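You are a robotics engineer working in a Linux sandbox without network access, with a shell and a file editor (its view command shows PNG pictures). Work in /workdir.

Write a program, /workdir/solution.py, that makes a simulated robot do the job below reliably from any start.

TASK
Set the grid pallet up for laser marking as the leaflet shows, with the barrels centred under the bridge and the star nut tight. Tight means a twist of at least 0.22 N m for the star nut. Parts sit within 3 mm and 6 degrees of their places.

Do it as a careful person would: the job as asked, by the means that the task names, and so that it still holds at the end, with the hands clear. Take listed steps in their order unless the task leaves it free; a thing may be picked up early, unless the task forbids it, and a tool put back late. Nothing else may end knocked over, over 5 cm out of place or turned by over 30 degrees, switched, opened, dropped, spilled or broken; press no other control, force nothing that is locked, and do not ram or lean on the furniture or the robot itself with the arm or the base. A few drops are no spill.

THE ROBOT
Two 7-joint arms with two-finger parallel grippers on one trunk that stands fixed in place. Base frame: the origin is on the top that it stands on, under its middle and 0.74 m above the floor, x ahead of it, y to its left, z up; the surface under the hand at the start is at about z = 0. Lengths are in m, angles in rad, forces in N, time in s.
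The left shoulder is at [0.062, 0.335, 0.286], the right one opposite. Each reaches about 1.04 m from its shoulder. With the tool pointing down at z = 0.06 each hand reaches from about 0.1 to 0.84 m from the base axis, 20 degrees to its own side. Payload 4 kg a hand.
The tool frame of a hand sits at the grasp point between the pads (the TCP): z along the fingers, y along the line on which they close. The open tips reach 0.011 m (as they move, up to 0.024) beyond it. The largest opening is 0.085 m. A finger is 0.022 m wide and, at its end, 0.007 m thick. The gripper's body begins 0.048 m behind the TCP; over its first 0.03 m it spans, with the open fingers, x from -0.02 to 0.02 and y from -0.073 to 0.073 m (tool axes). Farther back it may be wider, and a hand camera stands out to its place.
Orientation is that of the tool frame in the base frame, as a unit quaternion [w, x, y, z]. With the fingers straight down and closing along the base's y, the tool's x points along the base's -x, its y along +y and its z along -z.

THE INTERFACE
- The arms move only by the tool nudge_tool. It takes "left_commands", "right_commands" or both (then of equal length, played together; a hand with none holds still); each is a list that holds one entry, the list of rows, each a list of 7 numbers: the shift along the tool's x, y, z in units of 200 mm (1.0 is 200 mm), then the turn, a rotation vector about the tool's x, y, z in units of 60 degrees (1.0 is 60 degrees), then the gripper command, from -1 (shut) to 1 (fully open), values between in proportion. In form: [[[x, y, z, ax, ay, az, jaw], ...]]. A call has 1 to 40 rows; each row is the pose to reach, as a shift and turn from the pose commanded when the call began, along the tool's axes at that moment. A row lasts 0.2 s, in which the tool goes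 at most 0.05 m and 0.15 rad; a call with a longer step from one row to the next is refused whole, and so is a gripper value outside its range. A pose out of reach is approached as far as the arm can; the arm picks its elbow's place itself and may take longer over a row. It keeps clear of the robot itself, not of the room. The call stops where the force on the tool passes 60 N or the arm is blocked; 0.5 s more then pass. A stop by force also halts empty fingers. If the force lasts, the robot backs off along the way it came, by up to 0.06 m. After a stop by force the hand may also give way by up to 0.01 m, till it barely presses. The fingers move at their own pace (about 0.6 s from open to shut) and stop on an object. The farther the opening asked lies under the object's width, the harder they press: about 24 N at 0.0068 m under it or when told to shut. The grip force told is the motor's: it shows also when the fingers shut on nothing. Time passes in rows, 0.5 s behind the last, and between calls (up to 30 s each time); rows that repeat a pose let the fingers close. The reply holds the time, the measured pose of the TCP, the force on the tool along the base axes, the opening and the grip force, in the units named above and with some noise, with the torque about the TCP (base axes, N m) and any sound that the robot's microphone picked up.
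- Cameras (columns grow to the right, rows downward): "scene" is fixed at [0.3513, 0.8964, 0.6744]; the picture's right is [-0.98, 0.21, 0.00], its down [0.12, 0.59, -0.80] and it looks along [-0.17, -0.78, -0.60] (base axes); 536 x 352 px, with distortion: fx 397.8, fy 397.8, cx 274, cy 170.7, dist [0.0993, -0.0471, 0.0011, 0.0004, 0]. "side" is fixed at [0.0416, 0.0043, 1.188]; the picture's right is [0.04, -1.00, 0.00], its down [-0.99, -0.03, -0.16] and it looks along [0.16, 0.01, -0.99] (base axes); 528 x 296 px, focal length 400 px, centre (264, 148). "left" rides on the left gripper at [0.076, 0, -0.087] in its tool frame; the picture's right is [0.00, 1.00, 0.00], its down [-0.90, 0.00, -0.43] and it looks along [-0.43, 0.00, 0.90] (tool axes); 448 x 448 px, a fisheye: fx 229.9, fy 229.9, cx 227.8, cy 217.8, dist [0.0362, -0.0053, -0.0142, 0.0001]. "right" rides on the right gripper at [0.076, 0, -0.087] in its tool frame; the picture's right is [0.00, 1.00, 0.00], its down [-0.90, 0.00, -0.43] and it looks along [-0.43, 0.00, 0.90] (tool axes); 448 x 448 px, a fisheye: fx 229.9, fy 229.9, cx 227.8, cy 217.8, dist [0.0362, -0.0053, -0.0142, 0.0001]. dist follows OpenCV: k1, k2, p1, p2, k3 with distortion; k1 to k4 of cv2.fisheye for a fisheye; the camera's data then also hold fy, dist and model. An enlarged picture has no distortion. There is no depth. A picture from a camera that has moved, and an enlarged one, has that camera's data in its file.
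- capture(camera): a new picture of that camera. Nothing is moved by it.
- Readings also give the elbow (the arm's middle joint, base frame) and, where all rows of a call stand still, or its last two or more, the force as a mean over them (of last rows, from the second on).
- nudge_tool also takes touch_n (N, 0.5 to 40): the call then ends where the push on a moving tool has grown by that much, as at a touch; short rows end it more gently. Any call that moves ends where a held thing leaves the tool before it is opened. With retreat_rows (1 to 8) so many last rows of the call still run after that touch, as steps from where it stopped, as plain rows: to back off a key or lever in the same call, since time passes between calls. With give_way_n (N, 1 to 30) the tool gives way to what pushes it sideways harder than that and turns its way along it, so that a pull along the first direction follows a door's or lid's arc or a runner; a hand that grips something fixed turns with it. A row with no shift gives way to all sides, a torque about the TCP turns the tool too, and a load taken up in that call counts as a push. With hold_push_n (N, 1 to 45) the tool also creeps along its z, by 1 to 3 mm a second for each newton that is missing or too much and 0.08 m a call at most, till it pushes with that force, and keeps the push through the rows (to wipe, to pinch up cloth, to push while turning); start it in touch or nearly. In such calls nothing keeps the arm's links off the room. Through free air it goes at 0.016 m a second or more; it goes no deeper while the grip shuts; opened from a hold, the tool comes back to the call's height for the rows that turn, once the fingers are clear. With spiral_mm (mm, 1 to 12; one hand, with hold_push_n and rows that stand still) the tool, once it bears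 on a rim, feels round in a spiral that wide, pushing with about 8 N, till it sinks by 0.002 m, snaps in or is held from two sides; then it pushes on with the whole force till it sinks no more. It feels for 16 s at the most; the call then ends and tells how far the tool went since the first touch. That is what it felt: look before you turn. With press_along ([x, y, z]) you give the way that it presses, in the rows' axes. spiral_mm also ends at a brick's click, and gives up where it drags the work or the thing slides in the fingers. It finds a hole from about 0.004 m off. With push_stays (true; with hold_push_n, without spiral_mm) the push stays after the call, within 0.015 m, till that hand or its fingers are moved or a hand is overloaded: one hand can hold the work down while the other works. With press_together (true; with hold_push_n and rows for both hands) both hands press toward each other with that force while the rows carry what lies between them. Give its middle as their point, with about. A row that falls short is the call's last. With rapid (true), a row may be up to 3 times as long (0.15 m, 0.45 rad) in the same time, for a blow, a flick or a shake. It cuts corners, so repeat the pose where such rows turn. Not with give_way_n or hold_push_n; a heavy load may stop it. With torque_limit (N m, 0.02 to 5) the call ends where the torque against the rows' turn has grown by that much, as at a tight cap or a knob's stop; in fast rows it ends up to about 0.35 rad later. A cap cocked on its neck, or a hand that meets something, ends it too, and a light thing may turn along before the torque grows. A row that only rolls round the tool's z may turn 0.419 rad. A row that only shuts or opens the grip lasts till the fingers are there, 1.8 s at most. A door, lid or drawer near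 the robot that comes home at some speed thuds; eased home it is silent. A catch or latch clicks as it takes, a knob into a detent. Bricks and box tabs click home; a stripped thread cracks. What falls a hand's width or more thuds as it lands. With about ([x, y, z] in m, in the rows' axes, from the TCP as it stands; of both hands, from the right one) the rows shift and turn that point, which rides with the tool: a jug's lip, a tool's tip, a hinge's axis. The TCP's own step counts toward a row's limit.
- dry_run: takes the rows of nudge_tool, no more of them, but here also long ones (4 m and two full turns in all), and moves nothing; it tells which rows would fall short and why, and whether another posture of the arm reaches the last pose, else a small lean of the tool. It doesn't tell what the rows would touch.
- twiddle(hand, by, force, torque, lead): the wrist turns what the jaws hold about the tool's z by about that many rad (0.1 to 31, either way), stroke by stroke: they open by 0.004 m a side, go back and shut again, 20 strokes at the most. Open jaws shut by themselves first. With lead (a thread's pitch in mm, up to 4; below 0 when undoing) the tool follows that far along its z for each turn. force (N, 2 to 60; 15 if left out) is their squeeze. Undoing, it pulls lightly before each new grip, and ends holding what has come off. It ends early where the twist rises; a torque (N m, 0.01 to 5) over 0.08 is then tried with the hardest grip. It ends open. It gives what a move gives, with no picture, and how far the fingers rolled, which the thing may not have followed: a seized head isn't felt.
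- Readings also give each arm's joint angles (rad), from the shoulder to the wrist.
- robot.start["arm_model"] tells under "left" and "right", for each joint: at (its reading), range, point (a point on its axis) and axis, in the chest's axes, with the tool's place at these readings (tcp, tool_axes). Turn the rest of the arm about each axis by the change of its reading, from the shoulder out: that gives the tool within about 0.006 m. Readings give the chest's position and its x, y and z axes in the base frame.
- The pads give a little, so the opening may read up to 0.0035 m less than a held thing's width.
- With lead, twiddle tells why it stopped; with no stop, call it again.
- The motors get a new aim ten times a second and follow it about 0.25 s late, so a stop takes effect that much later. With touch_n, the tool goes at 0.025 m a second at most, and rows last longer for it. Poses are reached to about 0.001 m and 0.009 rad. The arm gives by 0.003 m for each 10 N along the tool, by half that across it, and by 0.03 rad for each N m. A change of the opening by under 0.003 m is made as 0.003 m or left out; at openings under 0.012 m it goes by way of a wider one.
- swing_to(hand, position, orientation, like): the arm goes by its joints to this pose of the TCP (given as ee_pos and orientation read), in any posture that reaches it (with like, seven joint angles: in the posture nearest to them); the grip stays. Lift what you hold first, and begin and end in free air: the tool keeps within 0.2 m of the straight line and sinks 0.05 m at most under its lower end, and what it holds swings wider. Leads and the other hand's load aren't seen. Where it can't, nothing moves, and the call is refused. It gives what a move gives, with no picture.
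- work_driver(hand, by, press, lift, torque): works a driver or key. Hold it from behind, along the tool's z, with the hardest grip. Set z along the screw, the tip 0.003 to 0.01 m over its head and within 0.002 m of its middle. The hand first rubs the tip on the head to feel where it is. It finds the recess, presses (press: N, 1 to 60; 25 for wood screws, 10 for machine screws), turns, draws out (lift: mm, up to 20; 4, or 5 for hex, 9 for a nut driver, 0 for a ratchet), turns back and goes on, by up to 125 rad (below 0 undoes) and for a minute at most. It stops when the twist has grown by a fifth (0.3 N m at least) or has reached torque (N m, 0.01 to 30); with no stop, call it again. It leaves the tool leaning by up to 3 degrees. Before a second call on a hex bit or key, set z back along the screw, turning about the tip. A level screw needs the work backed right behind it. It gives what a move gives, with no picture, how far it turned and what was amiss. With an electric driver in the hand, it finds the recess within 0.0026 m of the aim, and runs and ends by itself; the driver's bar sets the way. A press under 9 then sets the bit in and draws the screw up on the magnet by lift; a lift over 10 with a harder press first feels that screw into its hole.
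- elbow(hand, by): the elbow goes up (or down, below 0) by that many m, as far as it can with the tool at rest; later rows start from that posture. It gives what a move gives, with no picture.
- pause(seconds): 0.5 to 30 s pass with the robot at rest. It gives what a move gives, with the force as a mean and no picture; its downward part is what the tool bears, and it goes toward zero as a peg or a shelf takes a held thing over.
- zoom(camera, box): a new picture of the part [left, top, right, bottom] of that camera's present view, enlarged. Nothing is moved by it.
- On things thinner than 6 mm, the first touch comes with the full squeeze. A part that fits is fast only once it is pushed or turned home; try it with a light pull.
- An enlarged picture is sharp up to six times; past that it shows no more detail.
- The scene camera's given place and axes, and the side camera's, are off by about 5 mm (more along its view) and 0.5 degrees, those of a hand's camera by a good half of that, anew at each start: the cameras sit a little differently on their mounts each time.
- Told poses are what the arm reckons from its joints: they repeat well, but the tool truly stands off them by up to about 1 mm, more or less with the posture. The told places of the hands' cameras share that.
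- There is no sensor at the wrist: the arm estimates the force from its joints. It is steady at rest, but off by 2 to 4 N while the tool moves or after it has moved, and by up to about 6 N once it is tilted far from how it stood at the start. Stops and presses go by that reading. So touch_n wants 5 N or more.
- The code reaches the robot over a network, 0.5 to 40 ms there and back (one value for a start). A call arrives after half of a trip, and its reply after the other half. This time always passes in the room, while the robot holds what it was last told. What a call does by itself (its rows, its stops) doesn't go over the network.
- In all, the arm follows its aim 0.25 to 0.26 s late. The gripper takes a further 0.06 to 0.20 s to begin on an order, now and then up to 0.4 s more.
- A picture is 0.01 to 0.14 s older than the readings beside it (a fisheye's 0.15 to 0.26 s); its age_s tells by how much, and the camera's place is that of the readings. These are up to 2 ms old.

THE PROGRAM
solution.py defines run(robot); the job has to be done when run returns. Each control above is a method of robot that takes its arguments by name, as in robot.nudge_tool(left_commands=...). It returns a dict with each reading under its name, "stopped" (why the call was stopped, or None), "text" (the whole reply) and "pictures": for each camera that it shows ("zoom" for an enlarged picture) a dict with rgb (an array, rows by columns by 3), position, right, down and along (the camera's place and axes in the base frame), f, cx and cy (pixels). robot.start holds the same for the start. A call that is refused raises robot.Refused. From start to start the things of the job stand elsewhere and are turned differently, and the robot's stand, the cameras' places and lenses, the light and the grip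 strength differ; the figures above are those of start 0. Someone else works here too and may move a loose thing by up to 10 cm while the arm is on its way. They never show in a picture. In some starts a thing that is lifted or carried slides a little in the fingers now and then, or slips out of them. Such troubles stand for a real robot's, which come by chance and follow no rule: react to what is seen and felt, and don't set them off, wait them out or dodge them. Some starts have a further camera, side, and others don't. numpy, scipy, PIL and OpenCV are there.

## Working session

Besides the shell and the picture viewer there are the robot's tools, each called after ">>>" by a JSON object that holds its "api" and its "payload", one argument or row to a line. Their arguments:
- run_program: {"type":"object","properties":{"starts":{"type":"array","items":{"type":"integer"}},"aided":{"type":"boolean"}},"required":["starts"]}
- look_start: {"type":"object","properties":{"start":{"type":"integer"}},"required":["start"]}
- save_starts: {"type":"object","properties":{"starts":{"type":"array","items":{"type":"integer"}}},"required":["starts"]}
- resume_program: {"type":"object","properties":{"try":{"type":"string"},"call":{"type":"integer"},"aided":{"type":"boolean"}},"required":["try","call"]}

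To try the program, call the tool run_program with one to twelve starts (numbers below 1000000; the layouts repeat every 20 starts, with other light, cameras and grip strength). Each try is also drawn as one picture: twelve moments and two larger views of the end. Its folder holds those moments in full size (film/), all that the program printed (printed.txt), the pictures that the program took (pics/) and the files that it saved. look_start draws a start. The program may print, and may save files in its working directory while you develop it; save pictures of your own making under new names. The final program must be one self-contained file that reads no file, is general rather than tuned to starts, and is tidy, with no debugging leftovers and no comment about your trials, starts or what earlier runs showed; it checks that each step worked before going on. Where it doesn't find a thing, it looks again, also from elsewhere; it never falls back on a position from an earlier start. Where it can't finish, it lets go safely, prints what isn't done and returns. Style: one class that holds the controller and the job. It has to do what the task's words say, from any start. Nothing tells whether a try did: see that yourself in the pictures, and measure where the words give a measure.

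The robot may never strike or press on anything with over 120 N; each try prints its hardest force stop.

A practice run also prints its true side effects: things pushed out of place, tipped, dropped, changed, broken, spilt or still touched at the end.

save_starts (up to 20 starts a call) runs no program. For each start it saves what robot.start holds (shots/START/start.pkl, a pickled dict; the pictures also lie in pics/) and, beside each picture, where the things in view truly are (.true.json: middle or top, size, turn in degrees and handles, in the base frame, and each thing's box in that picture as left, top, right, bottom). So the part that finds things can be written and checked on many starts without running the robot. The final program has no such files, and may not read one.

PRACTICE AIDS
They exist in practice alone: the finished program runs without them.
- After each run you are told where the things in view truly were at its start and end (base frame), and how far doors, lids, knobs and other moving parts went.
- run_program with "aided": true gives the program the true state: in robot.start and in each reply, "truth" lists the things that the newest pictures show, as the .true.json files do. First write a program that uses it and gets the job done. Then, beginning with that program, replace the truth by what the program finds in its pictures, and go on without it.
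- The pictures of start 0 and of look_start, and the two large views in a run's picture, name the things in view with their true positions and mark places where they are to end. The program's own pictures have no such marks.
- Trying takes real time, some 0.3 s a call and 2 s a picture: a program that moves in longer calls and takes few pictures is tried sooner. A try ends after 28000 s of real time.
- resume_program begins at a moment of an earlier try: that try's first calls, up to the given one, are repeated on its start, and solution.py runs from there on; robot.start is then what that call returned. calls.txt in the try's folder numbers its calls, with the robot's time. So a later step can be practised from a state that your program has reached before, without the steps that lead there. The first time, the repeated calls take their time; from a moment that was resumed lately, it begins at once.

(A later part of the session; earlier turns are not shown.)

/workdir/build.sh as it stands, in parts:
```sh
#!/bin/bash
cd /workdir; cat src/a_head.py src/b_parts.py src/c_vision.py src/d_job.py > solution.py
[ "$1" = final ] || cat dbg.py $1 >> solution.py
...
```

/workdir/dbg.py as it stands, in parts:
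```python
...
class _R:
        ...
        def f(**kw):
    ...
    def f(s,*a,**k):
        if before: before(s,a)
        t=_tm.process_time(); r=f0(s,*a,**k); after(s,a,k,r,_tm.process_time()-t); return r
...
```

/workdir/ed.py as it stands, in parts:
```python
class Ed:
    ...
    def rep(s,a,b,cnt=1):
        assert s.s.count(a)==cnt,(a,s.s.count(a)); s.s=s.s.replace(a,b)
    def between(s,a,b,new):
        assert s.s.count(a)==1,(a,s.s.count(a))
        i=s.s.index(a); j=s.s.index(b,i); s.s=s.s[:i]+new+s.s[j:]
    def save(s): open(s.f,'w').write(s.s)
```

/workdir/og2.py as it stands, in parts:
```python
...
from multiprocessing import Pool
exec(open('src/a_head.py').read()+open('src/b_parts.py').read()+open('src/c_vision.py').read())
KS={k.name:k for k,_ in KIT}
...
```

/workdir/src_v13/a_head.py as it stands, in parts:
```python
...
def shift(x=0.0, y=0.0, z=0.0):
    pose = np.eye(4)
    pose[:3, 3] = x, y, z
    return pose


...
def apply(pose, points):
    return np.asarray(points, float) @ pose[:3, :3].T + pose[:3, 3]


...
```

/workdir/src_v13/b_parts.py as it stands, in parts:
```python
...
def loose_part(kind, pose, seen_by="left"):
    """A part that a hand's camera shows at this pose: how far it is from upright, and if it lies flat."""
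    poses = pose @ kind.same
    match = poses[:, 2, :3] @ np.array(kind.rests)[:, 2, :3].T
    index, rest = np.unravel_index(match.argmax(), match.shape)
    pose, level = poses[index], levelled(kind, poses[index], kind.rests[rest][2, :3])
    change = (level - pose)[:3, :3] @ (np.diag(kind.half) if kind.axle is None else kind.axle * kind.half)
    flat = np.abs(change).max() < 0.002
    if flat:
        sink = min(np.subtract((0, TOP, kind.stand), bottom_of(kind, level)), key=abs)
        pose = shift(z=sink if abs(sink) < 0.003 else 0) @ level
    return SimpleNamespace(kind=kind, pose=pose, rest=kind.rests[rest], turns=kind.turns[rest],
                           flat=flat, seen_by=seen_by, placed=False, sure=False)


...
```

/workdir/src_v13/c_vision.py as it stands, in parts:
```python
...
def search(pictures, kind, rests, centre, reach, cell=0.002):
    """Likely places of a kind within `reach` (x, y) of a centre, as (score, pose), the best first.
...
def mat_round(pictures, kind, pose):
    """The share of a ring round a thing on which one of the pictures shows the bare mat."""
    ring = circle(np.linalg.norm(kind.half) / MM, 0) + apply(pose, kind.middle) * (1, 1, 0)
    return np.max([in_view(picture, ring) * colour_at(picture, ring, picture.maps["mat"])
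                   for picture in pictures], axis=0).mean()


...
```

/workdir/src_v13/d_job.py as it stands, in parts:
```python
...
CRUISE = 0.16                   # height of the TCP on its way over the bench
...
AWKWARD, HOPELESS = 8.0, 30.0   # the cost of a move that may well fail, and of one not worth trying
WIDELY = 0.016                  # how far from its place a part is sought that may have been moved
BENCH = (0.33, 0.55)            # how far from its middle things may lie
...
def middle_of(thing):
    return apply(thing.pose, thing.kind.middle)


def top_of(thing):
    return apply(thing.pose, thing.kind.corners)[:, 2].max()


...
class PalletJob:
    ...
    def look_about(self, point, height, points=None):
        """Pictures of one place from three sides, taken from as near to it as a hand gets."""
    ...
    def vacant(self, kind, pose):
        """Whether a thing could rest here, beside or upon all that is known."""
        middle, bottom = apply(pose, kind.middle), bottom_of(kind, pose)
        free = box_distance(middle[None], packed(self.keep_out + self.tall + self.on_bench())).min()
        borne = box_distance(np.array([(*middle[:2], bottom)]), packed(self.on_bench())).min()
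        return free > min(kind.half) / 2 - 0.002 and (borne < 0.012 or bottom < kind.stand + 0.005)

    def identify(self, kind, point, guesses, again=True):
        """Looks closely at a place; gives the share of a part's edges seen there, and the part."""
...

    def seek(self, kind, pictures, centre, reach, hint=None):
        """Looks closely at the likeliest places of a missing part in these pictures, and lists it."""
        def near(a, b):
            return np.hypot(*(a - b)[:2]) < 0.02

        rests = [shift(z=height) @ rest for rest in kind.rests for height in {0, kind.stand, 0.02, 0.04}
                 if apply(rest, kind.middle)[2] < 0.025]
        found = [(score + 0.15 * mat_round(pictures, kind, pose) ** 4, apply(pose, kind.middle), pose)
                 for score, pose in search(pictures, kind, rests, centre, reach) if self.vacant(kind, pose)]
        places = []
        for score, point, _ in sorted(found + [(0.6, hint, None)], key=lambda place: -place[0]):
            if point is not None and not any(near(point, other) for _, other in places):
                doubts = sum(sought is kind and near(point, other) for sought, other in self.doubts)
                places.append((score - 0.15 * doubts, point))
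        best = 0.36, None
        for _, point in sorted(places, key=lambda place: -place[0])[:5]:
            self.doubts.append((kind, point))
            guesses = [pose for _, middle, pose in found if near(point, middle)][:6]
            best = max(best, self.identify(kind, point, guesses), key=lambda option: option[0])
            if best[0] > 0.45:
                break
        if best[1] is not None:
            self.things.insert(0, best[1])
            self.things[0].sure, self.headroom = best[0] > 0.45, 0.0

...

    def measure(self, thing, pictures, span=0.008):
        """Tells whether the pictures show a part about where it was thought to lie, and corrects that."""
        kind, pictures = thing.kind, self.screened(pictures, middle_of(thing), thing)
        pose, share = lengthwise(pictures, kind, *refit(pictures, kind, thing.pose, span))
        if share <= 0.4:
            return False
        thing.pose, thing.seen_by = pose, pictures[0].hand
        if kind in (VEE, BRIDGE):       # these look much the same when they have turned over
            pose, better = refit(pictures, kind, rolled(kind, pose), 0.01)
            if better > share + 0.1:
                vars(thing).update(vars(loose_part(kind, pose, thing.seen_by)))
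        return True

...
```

```bash
cd /workdir; awk '$1>880 && $1<1000' runs/051_start191/log.txt | grep -v " Q \|before\|settle\|pallet\|lower left" | cut -c1-200 | head -50; awk '$1>1000 && $1<1075' runs/051_start198/log.txt | grep "locate\|x3" | cut -c1-200
```

```text
 883.5   TRAVEL right True [ 0.4 -0.8 -0.4  4.5  0.2 -2. ] elbow z 0.55 off 0.32
 884.5    fit#189 nk tag  share 0.68 step [-0.1 -0.2 -0.1 -1.6 -1.3 -2.3] [ 309.4 -179.8   43.9] yaw 89.6 tilt 0.6| true [ 310. -179.   44.] yaw 90.0 tilt 0
 884.5    fit#190 nk tag  share 0.94 step [-0.4 -0.  -0.2  2.  -0.5  0.2] [ 309.1 -179.7   43.9] yaw 89.8 tilt 0.6| true [ 310. -179.   44.] yaw 90.0 tilt 0
 884.5    fit#191 nk tag  share 0.96 step [ 0.3 -0.  -0.1 -0.5  1.   2.3] [ 309.8 -179.7   43.9] yaw 89.9 tilt 0.5| true [ 310. -179.   44.] yaw 90.0 tilt 0
 884.5    fit#192 nk tag x3 share 0.86 step [-0.4  0.8  0.4  3.1 -8.9 -2. ] [ 309.5 -179.6   44. ] yaw 89.8 tilt 0.5| true [ 310. -179.   44.] yaw 90.0 tilt 0
 884.5    fit#193 nk tag  share 0.68 step [-0.2  0.1 -0.1 -1.3  1.6 -2.5] [ 309.4 -179.8   43.9] yaw 89.6 tilt 0.6| true [ 310. -179.   44.] yaw 90.0 tilt 0
 884.5    fit#194 nk tag  share 0.94 step [-0.   0.4 -0.1 -0.6 -1.8  0.2] [ 309.1 -179.7   43.9] yaw 89.8 tilt 0.6| true [ 310. -179.   44.] yaw 90.0 tilt 0
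 884.5    fit#195 nk tag  share 0.96 step [-0.  -0.3 -0.1  0.7  0.1  2. ] [ 309.8 -179.6   43.9] yaw 89.9 tilt 0.5| true [ 310. -179.   44.] yaw 90.0 tilt 0
 884.5    fit#196 nk tag x3 share 0.86 step [ 0.   0.   0.  -0.1 -0.   0.1] [ 309.5 -179.6   44. ] yaw 89.8 tilt 0.5| true [ 310. -179.   44.] yaw 90.0 tilt 0
 884.5    fit#197 barrel  share 0.77 step [-0.1  0.1 -0.2  0.6  0.4  0.8] [ 389.7 -269.7   53.6] yaw -0.0 tilt 0.2| true [ 390. -270.   53.] yaw -90.0 tilt 90
 884.5    fit#198 barrel  share 0.61 step [-0.5 -0.2  0.  -0.   0.5 -0.8] [ 389.2 -270.    53.7] yaw -0.1 tilt 0.1| true [ 390. -270.   53.] yaw -90.0 tilt 90
 884.5    fit#199 barrel  share 0.66 step [ 0.2  0.1 -0.  -0.  -0.6 -1.3] [ 389.9 -269.7   53.7] yaw -0.1 tilt 0.1| true [ 390. -270.   53.] yaw -90.0 tilt 90
 884.5    fit#200 barrel x3 share 0.68 step [-0.1  0.4  0.4  1.9  1.9 -1.3] [ 389.7 -269.8   53.7] yaw -0.0 tilt 0.1| true [ 390. -270.   53.] yaw -90.0 tilt 90
 884.5    fit#201 barrel  share 0.77 step [-0.1  0.1 -0.1  0.6  0.3  0.9] [ 389.7 -269.7   53.6] yaw 0.0 tilt 0.2| true [ 390. -270.   53.] yaw -90.0 tilt 90
 884.5    fit#202 barrel  share 0.61 step [-0.6 -0.2  0.  -0.   0.5 -0.8] [ 389.2 -270.    53.7] yaw -0.1 tilt 0.1| true [ 390. -270.   53.] yaw -90.0 tilt 90
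 884.5    fit#203 barrel  share 0.67 step [ 0.1  0.1 -0.  -0.  -0.6 -1.2] [ 389.9 -269.7   53.7] yaw -0.1 tilt 0.1| true [ 390. -270.   53.] yaw -90.0 tilt 90
 884.5    fit#204 barrel x3 share 0.68 step [ 0. -0. -0. -0.  0. -0.] [ 389.8 -269.8   53.7] yaw -0.1 tilt 0.1| true [ 390. -270.   53.] yaw -90.0 tilt 90
 884.5    fit#205 barrel  share 0.75 step [-0.1  0.1 -0.1  0.4  0.2  0.6] [ 389.9 -209.8   53.6] yaw 0.2 tilt 0.1| true [ 390. -210.   53.] yaw -90.0 tilt 90
 884.5    fit#206 barrel  share 0.67 step [ 0.  -0.3  0.  -0.   0.5 -0.1] [ 390.  -210.3   53.7] yaw 0.2 tilt 0.1| true [ 390. -210.   53.] yaw -90.0 tilt 90
 884.5    fit#207 barrel  share 0.75 step [ 0.1  0.2 -0.   0.1 -0.2 -0.3] [ 390.  -209.7   53.7] yaw 0.2 tilt 0.1| true [ 390. -210.   53.] yaw -90.0 tilt 90
 884.5    fit#208 barrel x3 share 0.72 step [-0.2  0.5  0.2  2.1  0.1  2.3] [ 390.  -209.9   53.7] yaw 0.2 tilt 0.1| true [ 390. -210.   53.] yaw -90.0 tilt 90
 884.5    fit#209 barrel  share 0.75 step [-0.1  0.1 -0.1  0.5  0.2  0.5] [ 389.9 -209.8   53.6] yaw 0.2 tilt 0.2| true [ 390. -210.   53.] yaw -90.0 tilt 90
 884.5    fit#210 barrel  share 0.67 step [-0.  -0.3  0.  -0.   0.4 -0.1] [ 390.  -210.3   53.7] yaw 0.2 tilt 0.1| true [ 390. -210.   53.] yaw -90.0 tilt 90
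 884.5    fit#211 barrel  share 0.75 step [ 0.1  0.3 -0.   0.1 -0.2 -0.2] [ 390.  -209.7   53.7] yaw 0.2 tilt 0.1| true [ 390. -210.   53.] yaw -90.0 tilt 90
 884.5    fit#212 barrel x3 share 0.72 step [ 0.   0.   0.   0.  -0.   0.1] [ 390.  -209.9   53.7] yaw 0.2 tilt 0.1| true [ 390. -210.   53.] yaw -90.0 tilt 90
 884.5   harness plan 3.5
 900.8    fit#213 bridge  share 0.87 step [-0.7  1.6 -0.1  0.1  0.1 21.5] [ 417.3 -669.4    9.4] yaw -8.8 tilt 0.0| true [ 417. -670.   10.] yaw 171.0 tilt 0
 900.8    fit#214 bridge  share 0.87 step [ 0.1 -0.  -0.1  0.1 -0.1 -0. ] [ 417.4 -669.4    9.3] yaw -8.8 tilt 0.0| true [ 417. -670.   10.] yaw 171.0 tilt 0
 900.8    fit#215 bridge  share 0.64 step [ 0.3  0.2 -0.   0.2  0.5  4.1] [ 417.6 -669.2    9.3] yaw -8.5 tilt 180.0| true [ 417. -670.   10.] yaw 171.0 tilt 0
 900.8   harness plan 3.1
 903.5    nudge {'touch_n': 8} ->  [ 407.6 -668.7   33.1] F [0.1, 2.1, -0.9] w 40.4 
 906.7    jaws 0.0 -> 20.0 N 35.7
 907.7    fit#216 bridge  share 0.76 step [-1.   0.2  0.1  0.2  3.2  1.7] [ 418.3 -669.7    9.5] yaw -8.7 tilt 0.2| true [ 417. -670.   10.] yaw 171.0 tilt 0
 907.7    fit#217 bridge  share 0.77 step [-0.1  0.   0.1 -0.1 -1.1  0.2] [ 418.3 -669.7    9.6] yaw -8.7 tilt 0.2| true [ 417. -670.   10.] yaw 171.0 tilt 0
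 917.5   TRAVEL right True [ 1.  -0.2  0.9  2.9  2.3  1.7] elbow z 0.30 off 0.33
 918.5    fit#218 bridge  share 0.87 step [-0.   0.1  0.4 -0.5 -4.2 -0.4] [ 419.1 -658.1   97. ] yaw -16.4 tilt 90.1| true [ 419. -658.   98.] yaw 146.0 tilt 90
 918.5    fit#219 bridge  share 0.87 step [ 0.  -0.  -0.   0.  -0.2 -0.7] [ 419.1 -658.1   97. ] yaw -16.0 tilt 90.1| true [ 419. -658.   98.] yaw 146.0 tilt 90
 920.0    nudge {'touch_n': 6} -> row 22 (right hand): TOUCH [ 403.2 -673.1   56.4] F [-0.5, 2.1, 0.3] w 20.0 
 926.0    jaws 32.0 -> 31.6 N 0.0
 929.4    fit#220 bridge  share 0.82 step [ 0.2 -0.4 -0.3  0.8 -0.5 -7.2] [ 420.2 -657.4   46.7] yaw 57.9 tilt 90.1| true [ 420. -657.   47.] yaw -135.0 tilt 90
 929.4    fit#221 bridge  share 0.83 step [ 0.1 -0.  -0.2  0.1  0.1  1.2] [ 420.3 -657.3   46.4] yaw 67.8 tilt 90.0| true [ 420. -657.   47.] yaw -135.0 tilt 90
 929.4    fit#222 bridge  share 0.62 step [ 0.1 -0.1 -0.  -1.4 -1.4  1.6] [ 420.3 -657.6   46.6] yaw -15.9 tilt 89.9| true [ 420. -657.   47.] yaw -135.0 tilt 90
 929.4   harness plan 30.0
 929.4 LOST clamp bridge at [ 420.2 -657.4   46.7]
 933.2   TRAVEL right True [-0.5 -0.6  0.9 -1.7 -1.1 -2.1] elbow z 0.54 off 0.24
 944.5 SEEK#2 clamp bridge truth [([420, -657, 47], -135.0, 90)]
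 957.2   TRAVEL right True [ 0.3  0.2 -0.3 -1.7 -1.1 -0.4] elbow z 0.54 off 0.24
 958.2    locate#223 bridge at [ 420.2 -657.4   46.7] share 0.24 [ 418.3 -648.8  133.3] yaw -76.5 tilt 99.4| true [ 420. -657.   47.] yaw -135.0 tilt 90
 972.1   TRAVEL right True [ 0.4  0.6  0.1  1.1 -1.7  5.2] elbow z 0.58 off 0.26
 983.8    locate#224 bridge at [ 322.2 -575.4   10. ] share 0.25 [ 282.2 -575.8   16.4] yaw 177.3 tilt 167.6| true [ 420. -657.   47.] yaw -135.0 tilt 90
1071.0    locate#248 bridge at [160.9 -33.2  10. ] share 0.02 [176.3 -12.2 135.1] yaw 63.6 tilt 92.8| true [158. -41.  10.] yaw -23.0 tilt 90
1071.0    fit#252 bridge x3 share 0.57 step [  0.8   0.1   0.5 -16.4   9.9 -41.1] [161.7 -33.2  10.5] yaw -22.4 tilt 88.9| true [158. -41.  10.] yaw -23.0 tilt 90
1071.0    fit#256 bridge x3 share 0.48 step [ -0.8  -2.5   1.7  -3.6   2.5 -41.3] [158.1 -41.7  11.2] yaw -22.4 tilt 0.3| true [158. -41.  10.] yaw -23.0 tilt 90
1071.0    fit#260 bridge x3 share 0.43 step [ -0.8  -2.5   1.7  -5.    7.3 -43.1] [158.1 -41.7  11.2] yaw -22.5 tilt 179.5| true [158. -41.  10.] yaw -23.0 tilt 90
1071.0    fit#264 bridge x3 share 0.75 step [ -2.6  -8.3   0.8 -19.6  11.1 -41. ] [158.3 -41.6  10.8] yaw -22.4 tilt 91.3| true [158. -41.  10.] yaw -23.0 tilt 90
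```

```bash
cd /workdir; python3 - <<'E'
from ed import Ed
e=Ed('src/d_job.py')
e.between('''    def seek(self, kind, pictures, centre, reach, hint=None):''','''    def measure(self, thing''','''    def seek(self, kind, pictures, centre, reach, lost=None):
        """Looks closely at the likeliest places of a missing part in these pictures, and lists it.

        Where the lost part was itself a faint find, only a sure one is taken in its stead.
        """
        def near(a, b):
            return np.hypot(*(a - b)[:2]) < 0.02

        rests = [shift(z=height) @ rest for rest in kind.rests for height in {0, kind.stand, 0.02, 0.04}
                 if apply(rest, kind.middle)[2] < 0.025]
        found = [(0.6, middle_of(lost), lost.pose)] if lost else []
        found += [(score + 0.15 * mat_round(pictures, kind, pose) ** 4, apply(pose, kind.middle), pose)
                  for score, pose in search(pictures, kind, rests, centre, reach) if self.vacant(kind, pose)]
        places = []
        for score, point, _ in sorted(found, key=lambda place: -place[0]):
            if not any(near(point, other) for _, other in places):
                doubts = sum(sought is kind and near(point, other) for sought, other in self.doubts)
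                places.append((score - 0.15 * doubts, point))
        best = SURE if lost and lost.faint else FAINT, None
        for _, point in sorted(places, key=lambda place: -place[0])[:5]:
            self.doubts.append((kind, point))
            guesses = [pose for _, middle, pose in found if near(point, middle)][:7]
            best = max(best, self.identify(kind, point, guesses), key=lambda option: option[0])
            if best[0] > SURE:
                break
        share, thing = best
        if thing:
            self.things.insert(0, thing)
            thing.sure, thing.faint, self.headroom = share > SURE, share <= SURE, 0.0

    def lose(self, thing, point=None):
        """Strikes a part from the list and looks for it where it was thought to be and round a point."""
        self.things = [other for other in self.things if other is not thing]
        self.headroom = top_of(thing) + 0.05 if thing.turns else 0.0
        point = middle_of(thing) if point is None else point
        self.seek(thing.kind, self.look_about(point, CRUISE), point[:2], (0.18, 0.18), thing)

''')
e.rep('''WIDELY = 0.016 ''','''FAINT, SURE = 0.36, 0.45        # shares of a sought part's edges that make a find
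WIDELY = 0.016 ''')
e.save()
e=Ed('src/b_parts.py')
e.rep("placed=False, sure=False)","placed=False, sure=False, faint=False)")
e.save()
E
grep -n "\.lose(\|recover(" src/d_job.py; awk 'length>110' src/*.py
```

```text
713:                self.lose(thing)
724:                self.lose(thing)
745:        self.lose(thing)
834:    def recover(self, hand, goal):
844:            self.lose(thing, tool[:3, 3])
908:                self.lose(thing)
912:            self.recover(hand, plan.goal)
927:                    self.lose(thing)
```

```bash
cd /workdir; python3 - <<'E'
from ed import Ed
e=Ed('src/d_job.py')
e.rep("found = [(0.6, middle_of(lost), lost.pose)] if lost else []","found = [(0.6, middle_of(lost), lost.pose if lost.turns else None)] if lost else []")
e.rep("guesses = [pose for _, middle, pose in found if near(point, middle)][:7]","guesses = [pose for _, middle, pose in found if pose is not None and near(point, middle)][:6]")
e.save()
E
awk 'length>110' src/*.py; cp -r src src_v14; ./build.sh final; python3 -m pyflakes solution.py 2>&1 | head; python3 -c "import solution"; cp solution.py final_a.py
```

```text
1596 solution.py
python3.13: No module named pyflakes
```

>>> {"api": "run_program", "payload": {
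  "starts": [300,301,302,303,304,305,306,307,308,309,310,311],
  "aided": false
}}

```text
start 300: the program ran to its end; ended at 930 s after 432 calls; force stops 0; side effects: none; picture: runs/052_start300/film.png
truly, at the start (base frame, m): locating pin middle [0.221, 0.047, 0.015], turned -160.0 degrees; locating pin middle [0.436, 0.275, 0.015], turned 73.0 degrees; locating pin middle [0.163, 0.281, 0.015], turned 158.0 degrees; locating pin middle [0.208, 0.235, 0.015], turned 168.0 degrees; sensor barrel middle [0.29, -0.347, 0.018], turned -90.0 degrees; sensor barrel middle [0.29, -0.399, 0.018], turned -90.0 degrees; plate nest middle [0.236, 0.137, 0.013], turned -140.0 degrees; vee block middle [0.378, 0.402, 0.014], turned -146.0 degrees; blank tag middle [0.293, -0.259, 0.016], turned -87.0 degrees; clamp bridge middle [0.457, -0.39, 0.01], turned -16.0 degrees; star nut middle [0.146, -0.192, 0.013], turned 39.0 degrees; leaflet middle [0.608, -0.025, 0.133], turned -92.0 degrees
truly, at the end (base frame, m): sensor barrel middle [0.391, -0.011, 0.052], turned -90.0 degrees; sensor barrel middle [0.39, -0.071, 0.052], turned -90.0 degrees; plate nest middle [0.31, 0.02, 0.033], turned -90.0 degrees; vee block middle [0.391, -0.041, 0.034], turned 90.0 degrees; blank tag middle [0.311, 0.02, 0.044], turned -90.0 degrees; clamp bridge middle [0.389, -0.039, 0.061], turned 90.0 degrees; star nut middle [0.39, -0.04, 0.083], turned 171.0 degrees

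start 301: the program ran to its end; ended at 793 s after 368 calls; force stops 0; side effects: none; picture: runs/052_start301/film.png
truly, at the start (base frame, m): locating pin middle [0.206, 0.264, 0.015], turned -1.0 degrees; locating pin middle [0.143, 0.051, 0.015], turned -96.0 degrees; locating pin middle [0.235, 0.11, 0.015], turned -45.0 degrees; locating pin middle [0.344, 0.23, 0.015], turned -105.0 degrees; sensor barrel middle [0.29, -0.347, 0.018], turned -90.0 degrees; sensor barrel middle [0.29, -0.399, 0.018], turned -90.0 degrees; plate nest middle [0.4, 0.477, 0.013], turned 84.0 degrees; vee block middle [0.478, 0.333, 0.014], turned 25.0 degrees; blank tag middle [0.29, -0.253, 0.016], turned -90.0 degrees; clamp bridge middle [0.21, -0.1, 0.01], turned -99.0 degrees; star nut middle [0.515, -0.38, 0.013], turned 163.0 degrees; leaflet middle [0.606, 0.023, 0.133], turned -84.0 degrees
truly, at the end (base frame, m): locating pin middle [0.31, 0.06, 0.023], turned 32.0 degrees; locating pin middle [0.39, 0.02, 0.023], turned -16.0 degrees; locating pin middle [0.39, -0.1, 0.023], turned -56.0 degrees; locating pin middle [0.31, -0.02, 0.023], turned -94.0 degrees; sensor barrel middle [0.39, -0.01, 0.052], turned -90.0 degrees; sensor barrel middle [0.391, -0.07, 0.052], turned -90.0 degrees; plate nest middle [0.31, 0.02, 0.033], turned 90.0 degrees; vee block middle [0.391, -0.04, 0.034], turned -90.0 degrees; blank tag middle [0.31, 0.02, 0.044], turned -90.0 degrees; clamp bridge middle [0.39, -0.041, 0.061], turned 90.0 degrees; star nut middle [0.39, -0.04, 0.083], turned 166.0 degrees

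start 302: the program ran to its end; ended at 780 s after 365 calls; force stops 0; side effects: none; picture: runs/052_start302/film.png
truly, at the start (base frame, m): locating pin middle [0.259, 0.314, 0.015], turned 152.0 degrees; locating pin middle [0.158, 0.28, 0.015], turned -84.0 degrees; locating pin middle [0.1, 0.041, 0.015], turned 85.0 degrees; locating pin middle [0.423, 0.021, 0.015], turned -77.0 degrees; sensor barrel middle [0.24, -0.397, 0.018], turned -90.0 degrees; sensor barrel middle [0.24, -0.449, 0.018], turned -90.0 degrees; plate nest middle [0.354, 0.176, 0.013], turned -64.0 degrees; vee block middle [0.485, 0.318, 0.014], turned -168.0 degrees; blank tag middle [0.235, -0.313, 0.016], turned -91.0 degrees; clamp bridge middle [0.354, -0.513, 0.01], turned -48.0 degrees; star nut middle [0.257, -0.567, 0.013], turned 76.0 degrees; leaflet middle [0.562, -0.078, 0.133], turned -92.0 degrees
truly, at the end (base frame, m): locating pin middle [0.26, -0.07, 0.023], turned -51.0 degrees; locating pin middle [0.34, -0.03, 0.023], turned 120.0 degrees; sensor barrel middle [0.34, -0.06, 0.052], turned -90.0 degrees; sensor barrel middle [0.34, -0.12, 0.052], turned -90.0 degrees; plate nest middle [0.26, -0.03, 0.033], turned 90.0 degrees; vee block middle [0.34, -0.09, 0.034], turned 90.0 degrees; blank tag middle [0.26, -0.031, 0.044], turned -90.0 degrees; clamp bridge middle [0.34, -0.09, 0.061], turned 90.0 degrees; star nut middle [0.34, -0.09, 0.083], turned -77.0 degrees

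start 303: the program ran to its end; ended at 787 s after 376 calls; force stops 0; side effects: none; picture: runs/052_start303/film.png
truly, at the start (base frame, m): locating pin middle [0.383, 0.249, 0.015], turned -160.0 degrees; locating pin middle [0.119, 0.452, 0.015], turned -119.0 degrees; locating pin middle [0.307, 0.509, 0.015], turned -27.0 degrees; locating pin middle [0.259, 0.319, 0.015], turned 68.0 degrees; sensor barrel middle [0.24, -0.297, 0.018], turned -90.0 degrees; sensor barrel middle [0.24, -0.349, 0.018], turned -90.0 degrees; plate nest middle [0.501, 0.417, 0.013], turned 51.0 degrees; vee block middle [0.009, 0.179, 0.014], turned 130.0 degrees; blank tag middle [0.243, -0.203, 0.016], turned -93.0 degrees; clamp bridge middle [0.463, -0.279, 0.01], turned -66.0 degrees; star nut middle [0.397, -0.184, 0.013], turned -143.0 degrees; leaflet middle [0.547, 0.018, 0.133], turned -87.0 degrees
truly, at the end (base frame, m): locating pin middle [0.34, -0.05, 0.023], turned -170.0 degrees; locating pin middle [0.26, 0.11, 0.023], turned 118.0 degrees; locating pin middle [0.26, 0.03, 0.023], turned -150.0 degrees; sensor barrel middle [0.34, 0.041, 0.052], turned -90.0 degrees; sensor barrel middle [0.34, -0.019, 0.052], turned -90.0 degrees; plate nest middle [0.26, 0.07, 0.033], turned -90.0 degrees; vee block middle [0.34, 0.011, 0.034], turned -90.0 degrees; blank tag middle [0.26, 0.07, 0.044], turned -90.0 degrees; clamp bridge middle [0.341, 0.01, 0.061], turned 90.0 degrees; star nut middle [0.34, 0.01, 0.083], turned 105.0 degrees

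start 304: the program ran to its end; ended at 980 s after 445 calls; force stops 0; side effects: none; picture: runs/052_start304/film.png
truly, at the start (base frame, m): locating pin middle [0.273, 0.055, 0.015], turned -17.0 degrees; locating pin middle [0.422, 0.149, 0.015], turned 48.0 degrees; locating pin middle [0.421, 0.111, 0.015], turned -90.0 degrees; locating pin middle [0.202, 0.06, 0.015], turned 31.0 degrees; sensor barrel middle [0.29, -0.447, 0.018], turned -90.0 degrees; sensor barrel middle [0.29, -0.499, 0.018], turned -90.0 degrees; plate nest middle [0.371, 0.287, 0.013], turned -167.0 degrees; vee block middle [0.068, 0.188, 0.014], turned 15.0 degrees; blank tag middle [0.286, -0.359, 0.016], turned -89.0 degrees; clamp bridge middle [0.488, -0.356, 0.01], turned 19.0 degrees; star nut middle [0.077, -0.133, 0.013], turned -111.0 degrees; leaflet middle [0.563, -0.011, 0.133], turned -89.0 degrees
truly, at the end (base frame, m): locating pin middle [0.31, -0.04, 0.023], turned 37.0 degrees; locating pin middle [0.31, -0.12, 0.023], turned 146.0 degrees; locating pin middle [0.39, -0.2, 0.023], turned 42.0 degrees; sensor barrel middle [0.39, -0.11, 0.052], turned -90.0 degrees; sensor barrel middle [0.39, -0.17, 0.052], turned -90.0 degrees; plate nest middle [0.31, -0.08, 0.033], turned 90.0 degrees; vee block middle [0.39, -0.14, 0.034], turned 90.0 degrees; blank tag middle [0.31, -0.08, 0.044], turned -90.0 degrees; clamp bridge middle [0.39, -0.14, 0.061], turned 90.0 degrees; star nut middle [0.39, -0.14, 0.083], turned 170.0 degrees

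start 305: the program ran to its end; ended at 793 s after 366 calls; force stops 0; side effects: none; picture: runs/052_start305/film.png
truly, at the start (base frame, m): locating pin middle [0.159, 0.211, 0.015], turned 159.0 degrees; locating pin middle [0.423, 0.171, 0.015], turned -138.0 degrees; locating pin middle [0.207, 0.379, 0.015], turned -129.0 degrees; locating pin middle [0.161, 0.122, 0.015], turned -19.0 degrees; sensor barrel middle [0.29, -0.347, 0.018], turned -90.0 degrees; sensor barrel middle [0.29, -0.399, 0.018], turned -90.0 degrees; plate nest middle [0.331, 0.253, 0.013], turned -106.0 degrees; vee block middle [0.47, 0.288, 0.014], turned -56.0 degrees; blank tag middle [0.289, -0.261, 0.016], turned -88.0 degrees; clamp bridge middle [0.192, -0.469, 0.01], turned -40.0 degrees; star nut middle [0.418, -0.25, 0.013], turned 52.0 degrees; leaflet middle [0.62, -0.057, 0.133], turned -91.0 degrees
truly, at the end (base frame, m): locating pin middle [0.31, -0.02, 0.023], turned 177.0 degrees; locating pin middle [0.39, 0.02, 0.023], turned 166.0 degrees; locating pin middle [0.39, -0.1, 0.023], turned -8.0 degrees; locating pin middle [0.31, 0.06, 0.023], turned 21.0 degrees; sensor barrel middle [0.39, -0.011, 0.052], turned -90.0 degrees; sensor barrel middle [0.391, -0.071, 0.052], turned -90.0 degrees; plate nest middle [0.311, 0.019, 0.033], turned -90.0 degrees; vee block middle [0.389, -0.041, 0.034], turned 90.0 degrees; blank tag middle [0.311, 0.019, 0.044], turned -90.0 degrees; clamp bridge middle [0.39, -0.04, 0.062], turned 90.0 degrees; star nut middle [0.39, -0.04, 0.083], turned -122.0 degrees

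start 306: the program ran to its end; ended at 761 s after 347 calls; force stops 0; side effects: none; picture: runs/052_start306/film.png
truly, at the start (base frame, m): locating pin middle [0.092, 0.254, 0.015], turned 105.0 degrees; locating pin middle [0.186, 0.164, 0.015], turned -37.0 degrees; locating pin middle [0.343, 0.235, 0.015], turned 97.0 degrees; locating pin middle [0.263, 0.138, 0.015], turned -45.0 degrees; sensor barrel middle [0.29, -0.297, 0.018], turned -90.0 degrees; sensor barrel middle [0.29, -0.349, 0.018], turned -90.0 degrees; plate nest middle [0.2, 0.501, 0.013], turned -142.0 degrees; vee block middle [0.445, 0.262, 0.014], turned -120.0 degrees; blank tag middle [0.29, -0.203, 0.016], turned -90.0 degrees; clamp bridge middle [0.457, -0.204, 0.01], turned 76.0 degrees; star nut middle [0.389, -0.38, 0.013], turned -62.0 degrees; leaflet middle [0.614, 0.02, 0.133], turned -90.0 degrees
truly, at the end (base frame, m): locating pin middle [0.31, 0.11, 0.023], turned -109.0 degrees; locating pin middle [0.39, 0.07, 0.023], turned 63.0 degrees; locating pin middle [0.39, -0.05, 0.023], turned 107.0 degrees; sensor barrel middle [0.389, 0.039, 0.052], turned -90.0 degrees; sensor barrel middle [0.39, -0.021, 0.052], turned -90.0 degrees; plate nest middle [0.31, 0.07, 0.033], turned 90.0 degrees; vee block middle [0.39, 0.009, 0.034], turned 90.0 degrees; blank tag middle [0.31, 0.07, 0.044], turned -90.0 degrees; clamp bridge middle [0.39, 0.009, 0.062], turned 90.0 degrees; star nut middle [0.39, 0.01, 0.084], turned 8.0 degrees

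start 307: the program ran to its end; ended at 818 s after 372 calls; force stops 0; side effects: none; picture: runs/052_start307/film.png
truly, at the start (base frame, m): locating pin middle [0.309, 0.173, 0.015], turned 19.0 degrees; locating pin middle [0.137, 0.354, 0.015], turned 156.0 degrees; locating pin middle [0.334, 0.264, 0.015], turned 72.0 degrees; locating pin middle [0.259, 0.153, 0.015], turned -112.0 degrees; sensor barrel middle [0.29, -0.347, 0.018], turned -90.0 degrees; sensor barrel middle [0.29, -0.399, 0.018], turned -90.0 degrees; plate nest middle [0.39, 0.321, 0.013], turned 88.0 degrees; vee block middle [0.555, 0.308, 0.014], turned -80.0 degrees; blank tag middle [0.29, -0.253, 0.016], turned -90.0 degrees; clamp bridge middle [0.454, -0.431, 0.01], turned -13.0 degrees; star nut middle [0.179, -0.264, 0.013], turned 17.0 degrees; leaflet middle [0.583, -0.064, 0.133], turned -102.0 degrees
truly, at the end (base frame, m): locating pin middle [0.39, 0.02, 0.023], turned 121.0 degrees; locating pin middle [0.31, 0.06, 0.023], turned -31.0 degrees; locating pin middle [0.39, -0.1, 0.023], turned 105.0 degrees; locating pin middle [0.31, -0.02, 0.023], turned -96.0 degrees; sensor barrel middle [0.39, -0.01, 0.052], turned -90.0 degrees; sensor barrel middle [0.39, -0.07, 0.052], turned -90.0 degrees; plate nest middle [0.309, 0.02, 0.033], turned 90.0 degrees; vee block middle [0.389, -0.04, 0.034], turned 90.0 degrees; blank tag middle [0.309, 0.021, 0.044], turned -90.0 degrees; clamp bridge middle [0.39, -0.04, 0.061], turned 89.0 degrees; star nut middle [0.39, -0.04, 0.083], turned 163.0 degrees

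start 308: the program ran to its end; ended at 812 s after 369 calls; force stops 0; side effects: none; picture: runs/052_start308/film.png
truly, at the start (base frame, m): locating pin middle [0.404, 0.279, 0.015], turned 91.0 degrees; locating pin middle [0.2, 0.188, 0.015], turned -125.0 degrees; locating pin middle [0.377, 0.33, 0.015], turned 127.0 degrees; locating pin middle [0.233, 0.055, 0.015], turned 163.0 degrees; sensor barrel middle [0.29, -0.247, 0.018], turned -90.0 degrees; sensor barrel middle [0.29, -0.299, 0.018], turned -90.0 degrees; plate nest middle [0.457, 0.421, 0.013], turned 122.0 degrees; vee block middle [0.596, 0.422, 0.014], turned 70.0 degrees; blank tag middle [0.29, -0.153, 0.016], turned -90.0 degrees; clamp bridge middle [0.232, -0.03, 0.01], turned 130.0 degrees; star nut middle [0.107, -0.218, 0.013], turned 82.0 degrees; leaflet middle [0.597, 0.021, 0.133], turned -92.0 degrees
truly, at the end (base frame, m): locating pin middle [0.31, 0.08, 0.023], turned -10.0 degrees; locating pin middle [0.39, 0.12, 0.023], turned 49.0 degrees; sensor barrel middle [0.391, 0.089, 0.052], turned -90.0 degrees; sensor barrel middle [0.39, 0.029, 0.052], turned 90.0 degrees; plate nest middle [0.31, 0.12, 0.033], turned 90.0 degrees; vee block middle [0.39, 0.059, 0.034], turned -90.0 degrees; blank tag middle [0.31, 0.12, 0.044], turned -90.0 degrees; clamp bridge middle [0.39, 0.059, 0.061], turned 90.0 degrees; star nut middle [0.39, 0.06, 0.083], turned -74.0 degrees

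start 309: the program ran to its end; ended at 831 s after 365 calls; force stops 0; side effects: none; picture: runs/052_start309/film.png
truly, at the start (base frame, m): locating pin middle [0.14, 0.352, 0.015], turned -58.0 degrees; locating pin middle [0.224, 0.116, 0.015], turned 49.0 degrees; locating pin middle [0.219, 0.231, 0.015], turned -36.0 degrees; locating pin middle [0.101, 0.197, 0.015], turned -116.0 degrees; sensor barrel middle [0.29, -0.347, 0.018], turned -90.0 degrees; sensor barrel middle [0.29, -0.399, 0.018], turned -90.0 degrees; plate nest middle [0.354, 0.218, 0.013], turned -71.0 degrees; vee block middle [0.39, 0.396, 0.014], turned -145.0 degrees; blank tag middle [0.29, -0.253, 0.016], turned -90.0 degrees; clamp bridge middle [0.349, -0.149, 0.011], turned -2.0 degrees; star nut middle [0.151, -0.138, 0.013], turned -136.0 degrees; leaflet middle [0.569, 0.066, 0.133], turned -92.0 degrees
truly, at the end (base frame, m): locating pin middle [0.31, 0.06, 0.023], turned 21.0 degrees; locating pin middle [0.31, -0.02, 0.023], turned 60.0 degrees; locating pin middle [0.39, -0.1, 0.023], turned -25.0 degrees; locating pin middle [0.39, 0.02, 0.023], turned -15.0 degrees; sensor barrel middle [0.389, -0.011, 0.052], turned -90.0 degrees; sensor barrel middle [0.39, -0.071, 0.052], turned 90.0 degrees; plate nest middle [0.31, 0.02, 0.033], turned 90.0 degrees; vee block middle [0.39, -0.041, 0.034], turned 90.0 degrees; blank tag middle [0.311, 0.02, 0.044], turned -90.0 degrees; clamp bridge middle [0.389, -0.041, 0.061], turned 90.0 degrees; star nut middle [0.39, -0.04, 0.083], turned 110.0 degrees

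start 310: the program ran to its end; ended at 796 s after 378 calls; force stops 0; side effects: none; picture: runs/052_start310/film.png
truly, at the start (base frame, m): locating pin middle [0.464, 0.339, 0.015], turned 174.0 degrees; locating pin middle [0.507, 0.491, 0.015], turned -166.0 degrees; locating pin middle [0.455, 0.292, 0.015], turned -143.0 degrees; locating pin middle [0.546, 0.37, 0.015], turned 121.0 degrees; sensor barrel middle [0.29, -0.247, 0.018], turned -90.0 degrees; sensor barrel middle [0.29, -0.299, 0.018], turned -90.0 degrees; plate nest middle [0.309, 0.33, 0.013], turned -104.0 degrees; vee block middle [0.339, 0.553, 0.014], turned 73.0 degrees; blank tag middle [0.293, -0.162, 0.016], turned -87.0 degrees; clamp bridge middle [0.15, -0.074, 0.01], turned -35.0 degrees; star nut middle [0.162, -0.282, 0.013], turned -32.0 degrees; leaflet middle [0.61, 0.037, 0.133], turned -86.0 degrees
truly, at the end (base frame, m): locating pin middle [0.31, 0.08, 0.023], turned -125.0 degrees; locating pin middle [0.31, 0.16, 0.023], turned -125.0 degrees; locating pin middle [0.39, 0.0, 0.023], turned -132.0 degrees; locating pin middle [0.39, 0.12, 0.023], turned 41.0 degrees; sensor barrel middle [0.39, 0.089, 0.052], turned -90.0 degrees; sensor barrel middle [0.39, 0.029, 0.052], turned 90.0 degrees; plate nest middle [0.31, 0.119, 0.033], turned -90.0 degrees; vee block middle [0.39, 0.059, 0.034], turned 90.0 degrees; blank tag middle [0.311, 0.12, 0.044], turned -90.0 degrees; clamp bridge middle [0.39, 0.059, 0.062], turned 90.0 degrees; star nut middle [0.39, 0.06, 0.084], turned -175.0 degrees

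start 311: the program ran to its end; ended at 2331 s after 960 calls; force stops 0; side effects: none; picture: runs/052_start311/film.png
truly, at the start (base frame, m): locating pin middle [0.314, -0.009, 0.015], turned -31.0 degrees; locating pin middle [0.474, -0.129, 0.015], turned -158.0 degrees; locating pin middle [0.413, -0.026, 0.015], turned 75.0 degrees; locating pin middle [0.09, -0.085, 0.015], turned -83.0 degrees; sensor barrel middle [0.29, -0.547, 0.018], turned -90.0 degrees; sensor barrel middle [0.29, -0.599, 0.018], turned -90.0 degrees; plate nest middle [0.108, 0.19, 0.013], turned -96.0 degrees; vee block middle [0.5, 0.147, 0.014], turned -4.0 degrees; blank tag middle [0.29, -0.453, 0.016], turned -90.0 degrees; clamp bridge middle [0.417, -0.67, 0.01], turned 171.0 degrees; star nut middle [0.427, -0.474, 0.013], turned -89.0 degrees; leaflet middle [0.599, -0.195, 0.133], turned -89.0 degrees
truly, at the end (base frame, m): locating pin middle [0.39, -0.3, 0.023], turned 72.0 degrees; sensor barrel middle [0.389, -0.211, 0.052], turned -90.0 degrees; sensor barrel middle [0.39, -0.271, 0.052], turned -90.0 degrees; plate nest middle [0.309, -0.181, 0.033], turned 90.0 degrees; vee block middle [0.39, -0.241, 0.034], turned -90.0 degrees; blank tag middle [0.309, -0.181, 0.044], turned 90.0 degrees; clamp bridge middle [0.39, -0.24, 0.061], turned 90.0 degrees; star nut middle [0.39, -0.24, 0.083], turned 107.0 degrees
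```

```bash
cd /workdir; ls runs/052_start311 runs/052_start311/pics | head -20; ls runs/052_start311/pics | wc -l; cat runs/052_start3*/printed.txt; awk '{print $4}' runs/052_start311/calls.txt | sort | uniq -c; grep -v "nudge_tool$\|pause$\|zoom$" runs/052_start311/calls.txt | tr '\n' ';' | cut -c1-3000; for d in runs/052_start3*; do echo $d $(grep -c twiddle $d/calls.txt) $(grep -c capture $d/calls.txt) $(grep -c zoom $d/calls.txt); done
```

```text
runs/052_start311:
calls.txt
film
film.png
pics
printed.txt
solution.py

runs/052_start311/pics:
000_left.json
000_left.png
000_right.json
000_right.png
000_scene.json
000_scene.png
000_side.json
000_side.png
007_left.json
007_left.png
011_left.json
534
     65 capture
    429 nudge_tool
    263 pause
      2 swing_to
      3 twiddle
    198 zoom
1 7.4 s swing_to;2 15.2 s swing_to;5 17.3 s capture;8 20.9 s capture;11 24.5 s capture;14 30.7 s capture;17 32.9 s capture;20 36.5 s capture;23 40.0 s capture;26 46.2 s capture;76 152.7 s capture;79 157.9 s capture;82 163.1 s capture;244 510.3 s capture;247 515.5 s capture;250 520.7 s capture;284 595.1 s capture;287 600.3 s capture;290 605.4 s capture;341 766.5 s capture;344 770.0 s capture;347 773.6 s capture;350 779.8 s capture;353 784.2 s capture;356 787.8 s capture;359 791.4 s capture;362 797.6 s capture;420 968.9 s capture;423 972.4 s capture;426 976.0 s capture;429 983.6 s capture;432 989.4 s capture;435 993.0 s capture;438 996.6 s capture;441 1004.2 s capture;500 1184.6 s capture;503 1188.2 s capture;506 1191.8 s capture;509 1197.9 s capture;512 1202.5 s capture;515 1206.2 s capture;518 1209.9 s capture;521 1216.2 s capture;570 1355.3 s capture;573 1359.0 s capture;576 1362.6 s capture;579 1368.9 s capture;582 1373.3 s capture;585 1376.9 s capture;588 1380.5 s capture;591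 1386.7 s capture;642 1547.8 s capture;645 1551.4 s capture;648 1555.0 s capture;651 1562.6 s capture;654 1568.4 s capture;657 1572.0 s capture;660 1575.5 s capture;663 1583.2 s capture;712 1734.0 s capture;715 1737.6 s capture;718 1741.2 s capture;721 1747.4 s capture;724 1751.8 s capture;727 1755.4 s capture;730 1759.0 s capture;733 1765.1 s capture;943 2179.3 s twiddle;944 2239.0 s twiddle;945 2304.5 s twiddle;
runs/052_start300 3 14 82
runs/052_start301 3 8 68
runs/052_start302 3 8 68
runs/052_start303 3 8 68
runs/052_start304 3 11 88
runs/052_start305 3 8 68
runs/052_start306 3 8 68
runs/052_start307 3 8 69
runs/052_start308 3 11 72
runs/052_start309 3 8 68
runs/052_start310 3 8 72
runs/052_start311 3 65 198
```

View /workdir/runs/052_start311/film.png

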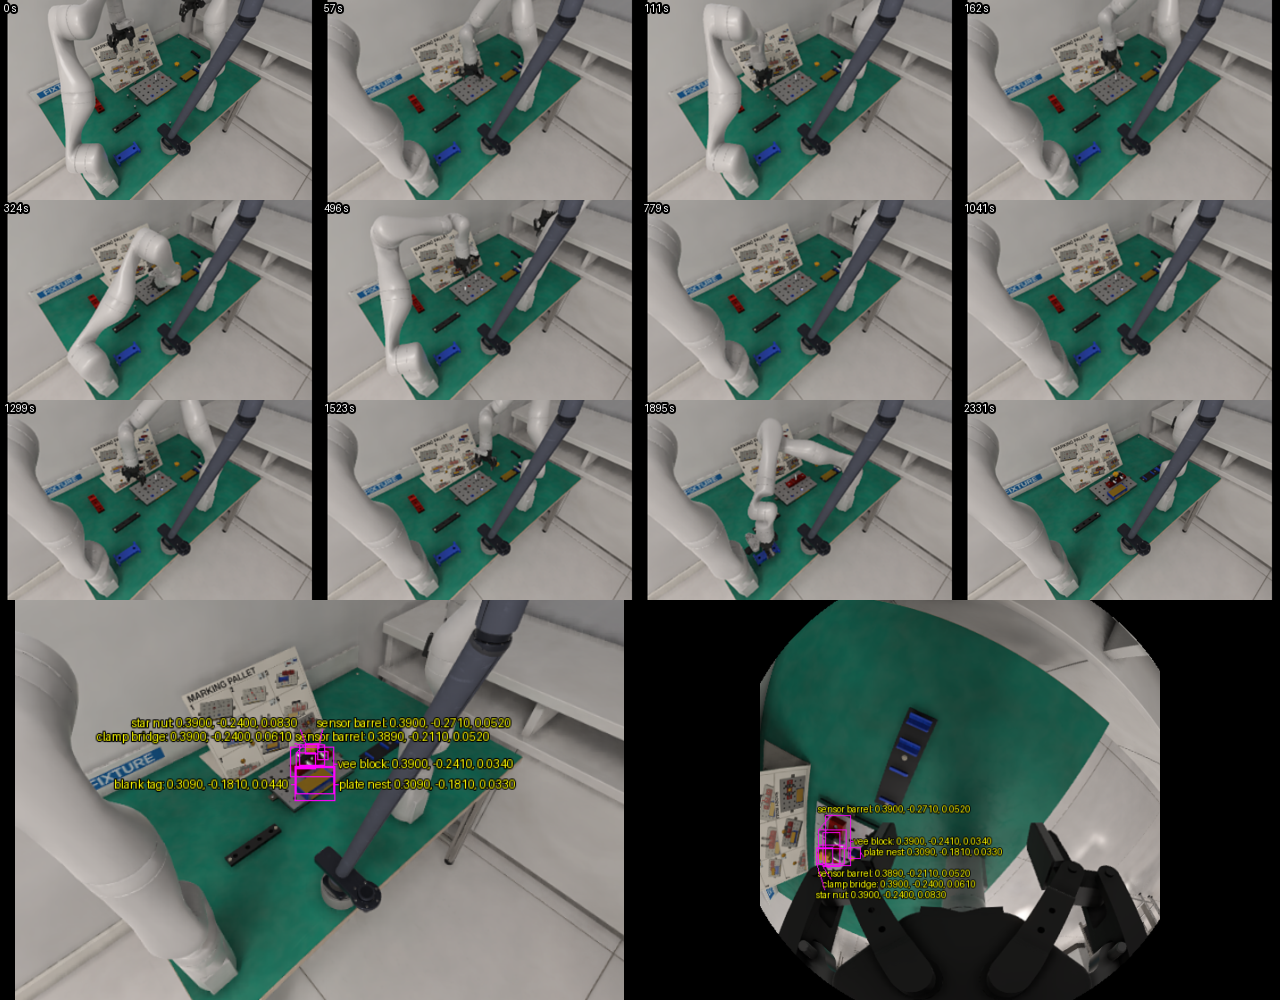

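```bash
cd /workdir; python3 - <<'E'
import glob,json,cv2,numpy as np,re
from ortho import tile
fs=sorted(glob.glob('runs/052_start311/pics/*.png'))
print(len(fs),[f.split('/')[-1] for f in fs[20:26]])
def n(f): return int(re.match(r'(\d+)',f.split('/')[-1])[1])
fs.sort(key=n)
print([f.split('/')[-1][:-4] for f in fs][:140])
E
sed -n '60,100p' runs/052_start311/calls.txt | tr '\n' ';'
```

```text
267 ['070_zoom.png', '077_zoom.png', '086_zoom.png', '090_zoom.png', '093_zoom.png', '097_right.png']
['000_left', '000_right', '000_scene', '000_side', '007_left', '011_left', '014_left', '018_left', '021_right', '025_right', '028_right', '032_right', '036_zoom', '040_zoom', '044_zoom', '048_zoom', '054_zoom', '058_zoom', '062_zoom', '066_zoom', '070_zoom', '077_zoom', '086_zoom', '090_zoom', '093_zoom', '097_right', '100_right', '104_right', '107_zoom', '111_zoom', '114_zoom', '119_zoom', '123_zoom', '126_zoom', '131_zoom', '135_zoom', '138_zoom', '142_zoom', '145_zoom', '148_zoom', '153_zoom', '160_zoom', '164_zoom', '172_zoom', '175_zoom', '180_zoom', '185_zoom', '187_zoom', '203_zoom', '208_zoom', '215_zoom', '219_zoom', '221_zoom', '237_zoom', '242_zoom', '248_zoom', '252_zoom', '254_zoom', '263_zoom', '266_zoom', '274_zoom', '282_right', '285_right', '288_right', '292_zoom', '295_zoom', '298_zoom', '302_zoom', '305_zoom', '308_zoom', '311_zoom', '319_zoom', '325_right', '328_right', '331_right', '334_zoom', '338_zoom', '341_zoom', '344_zoom', '347_zoom', '350_zoom', '355_zoom', '358_zoom', '361_zoom', '366_zoom', '369_zoom', '372_zoom', '375_zoom', '379_zoom', '382_zoom', '386_left', '389_left', '392_left', '396_left', '399_right', '402_right', '405_right', '408_right', '411_zoom', '414_zoom', '417_zoom', '421_zoom', '424_zoom', '427_zoom', '430_zoom', '433_zoom', '436_zoom',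 '440_zoom', '443_zoom', '446_zoom', '449_zoom', '452_zoom', '455_zoom', '459_zoom', '462_zoom', '465_zoom', '469_left', '472_left', '475_left', '478_left', '482_right', '485_right', '488_right', '491_right', '494_zoom', '497_zoom', '500_zoom', '505_zoom', '508_zoom', '511_zoom', '514_zoom', '517_zoom', '520_zoom', '524_zoom', '527_zoom', '530_zoom', '533_zoom', '536_zoom', '539_zoom', '544_zoom']
60 120.6 s zoom;61 122.1 s nudge_tool;62 125.8 s nudge_tool;63 127.1 s nudge_tool;64 133.9 s nudge_tool;65 137.8 s nudge_tool;66 138.8 s pause;67 138.8 s zoom;68 143.0 s nudge_tool;69 144.0 s pause;70 144.0 s zoom;71 148.2 s nudge_tool;72 149.3 s pause;73 149.3 s zoom;74 151.7 s nudge_tool;75 152.7 s pause;76 152.7 s capture;77 156.9 s nudge_tool;78 157.9 s pause;79 157.9 s capture;80 162.1 s nudge_tool;81 163.1 s pause;82 163.1 s capture;83 165.9 s nudge_tool;84 166.9 s pause;85 166.9 s zoom;86 171.6 s nudge_tool;87 172.6 s pause;88 172.6 s zoom;89 177.2 s nudge_tool;90 178.2 s pause;91 178.2 s zoom;92 198.1 s nudge_tool;93 203.5 s nudge_tool;94 204.5 s pause;95 204.5 s zoom;96 209.1 s nudge_tool;97 210.1 s pause;98 210.1 s zoom;99 214.7 s nudge_tool;100 215.7 s pause;
```

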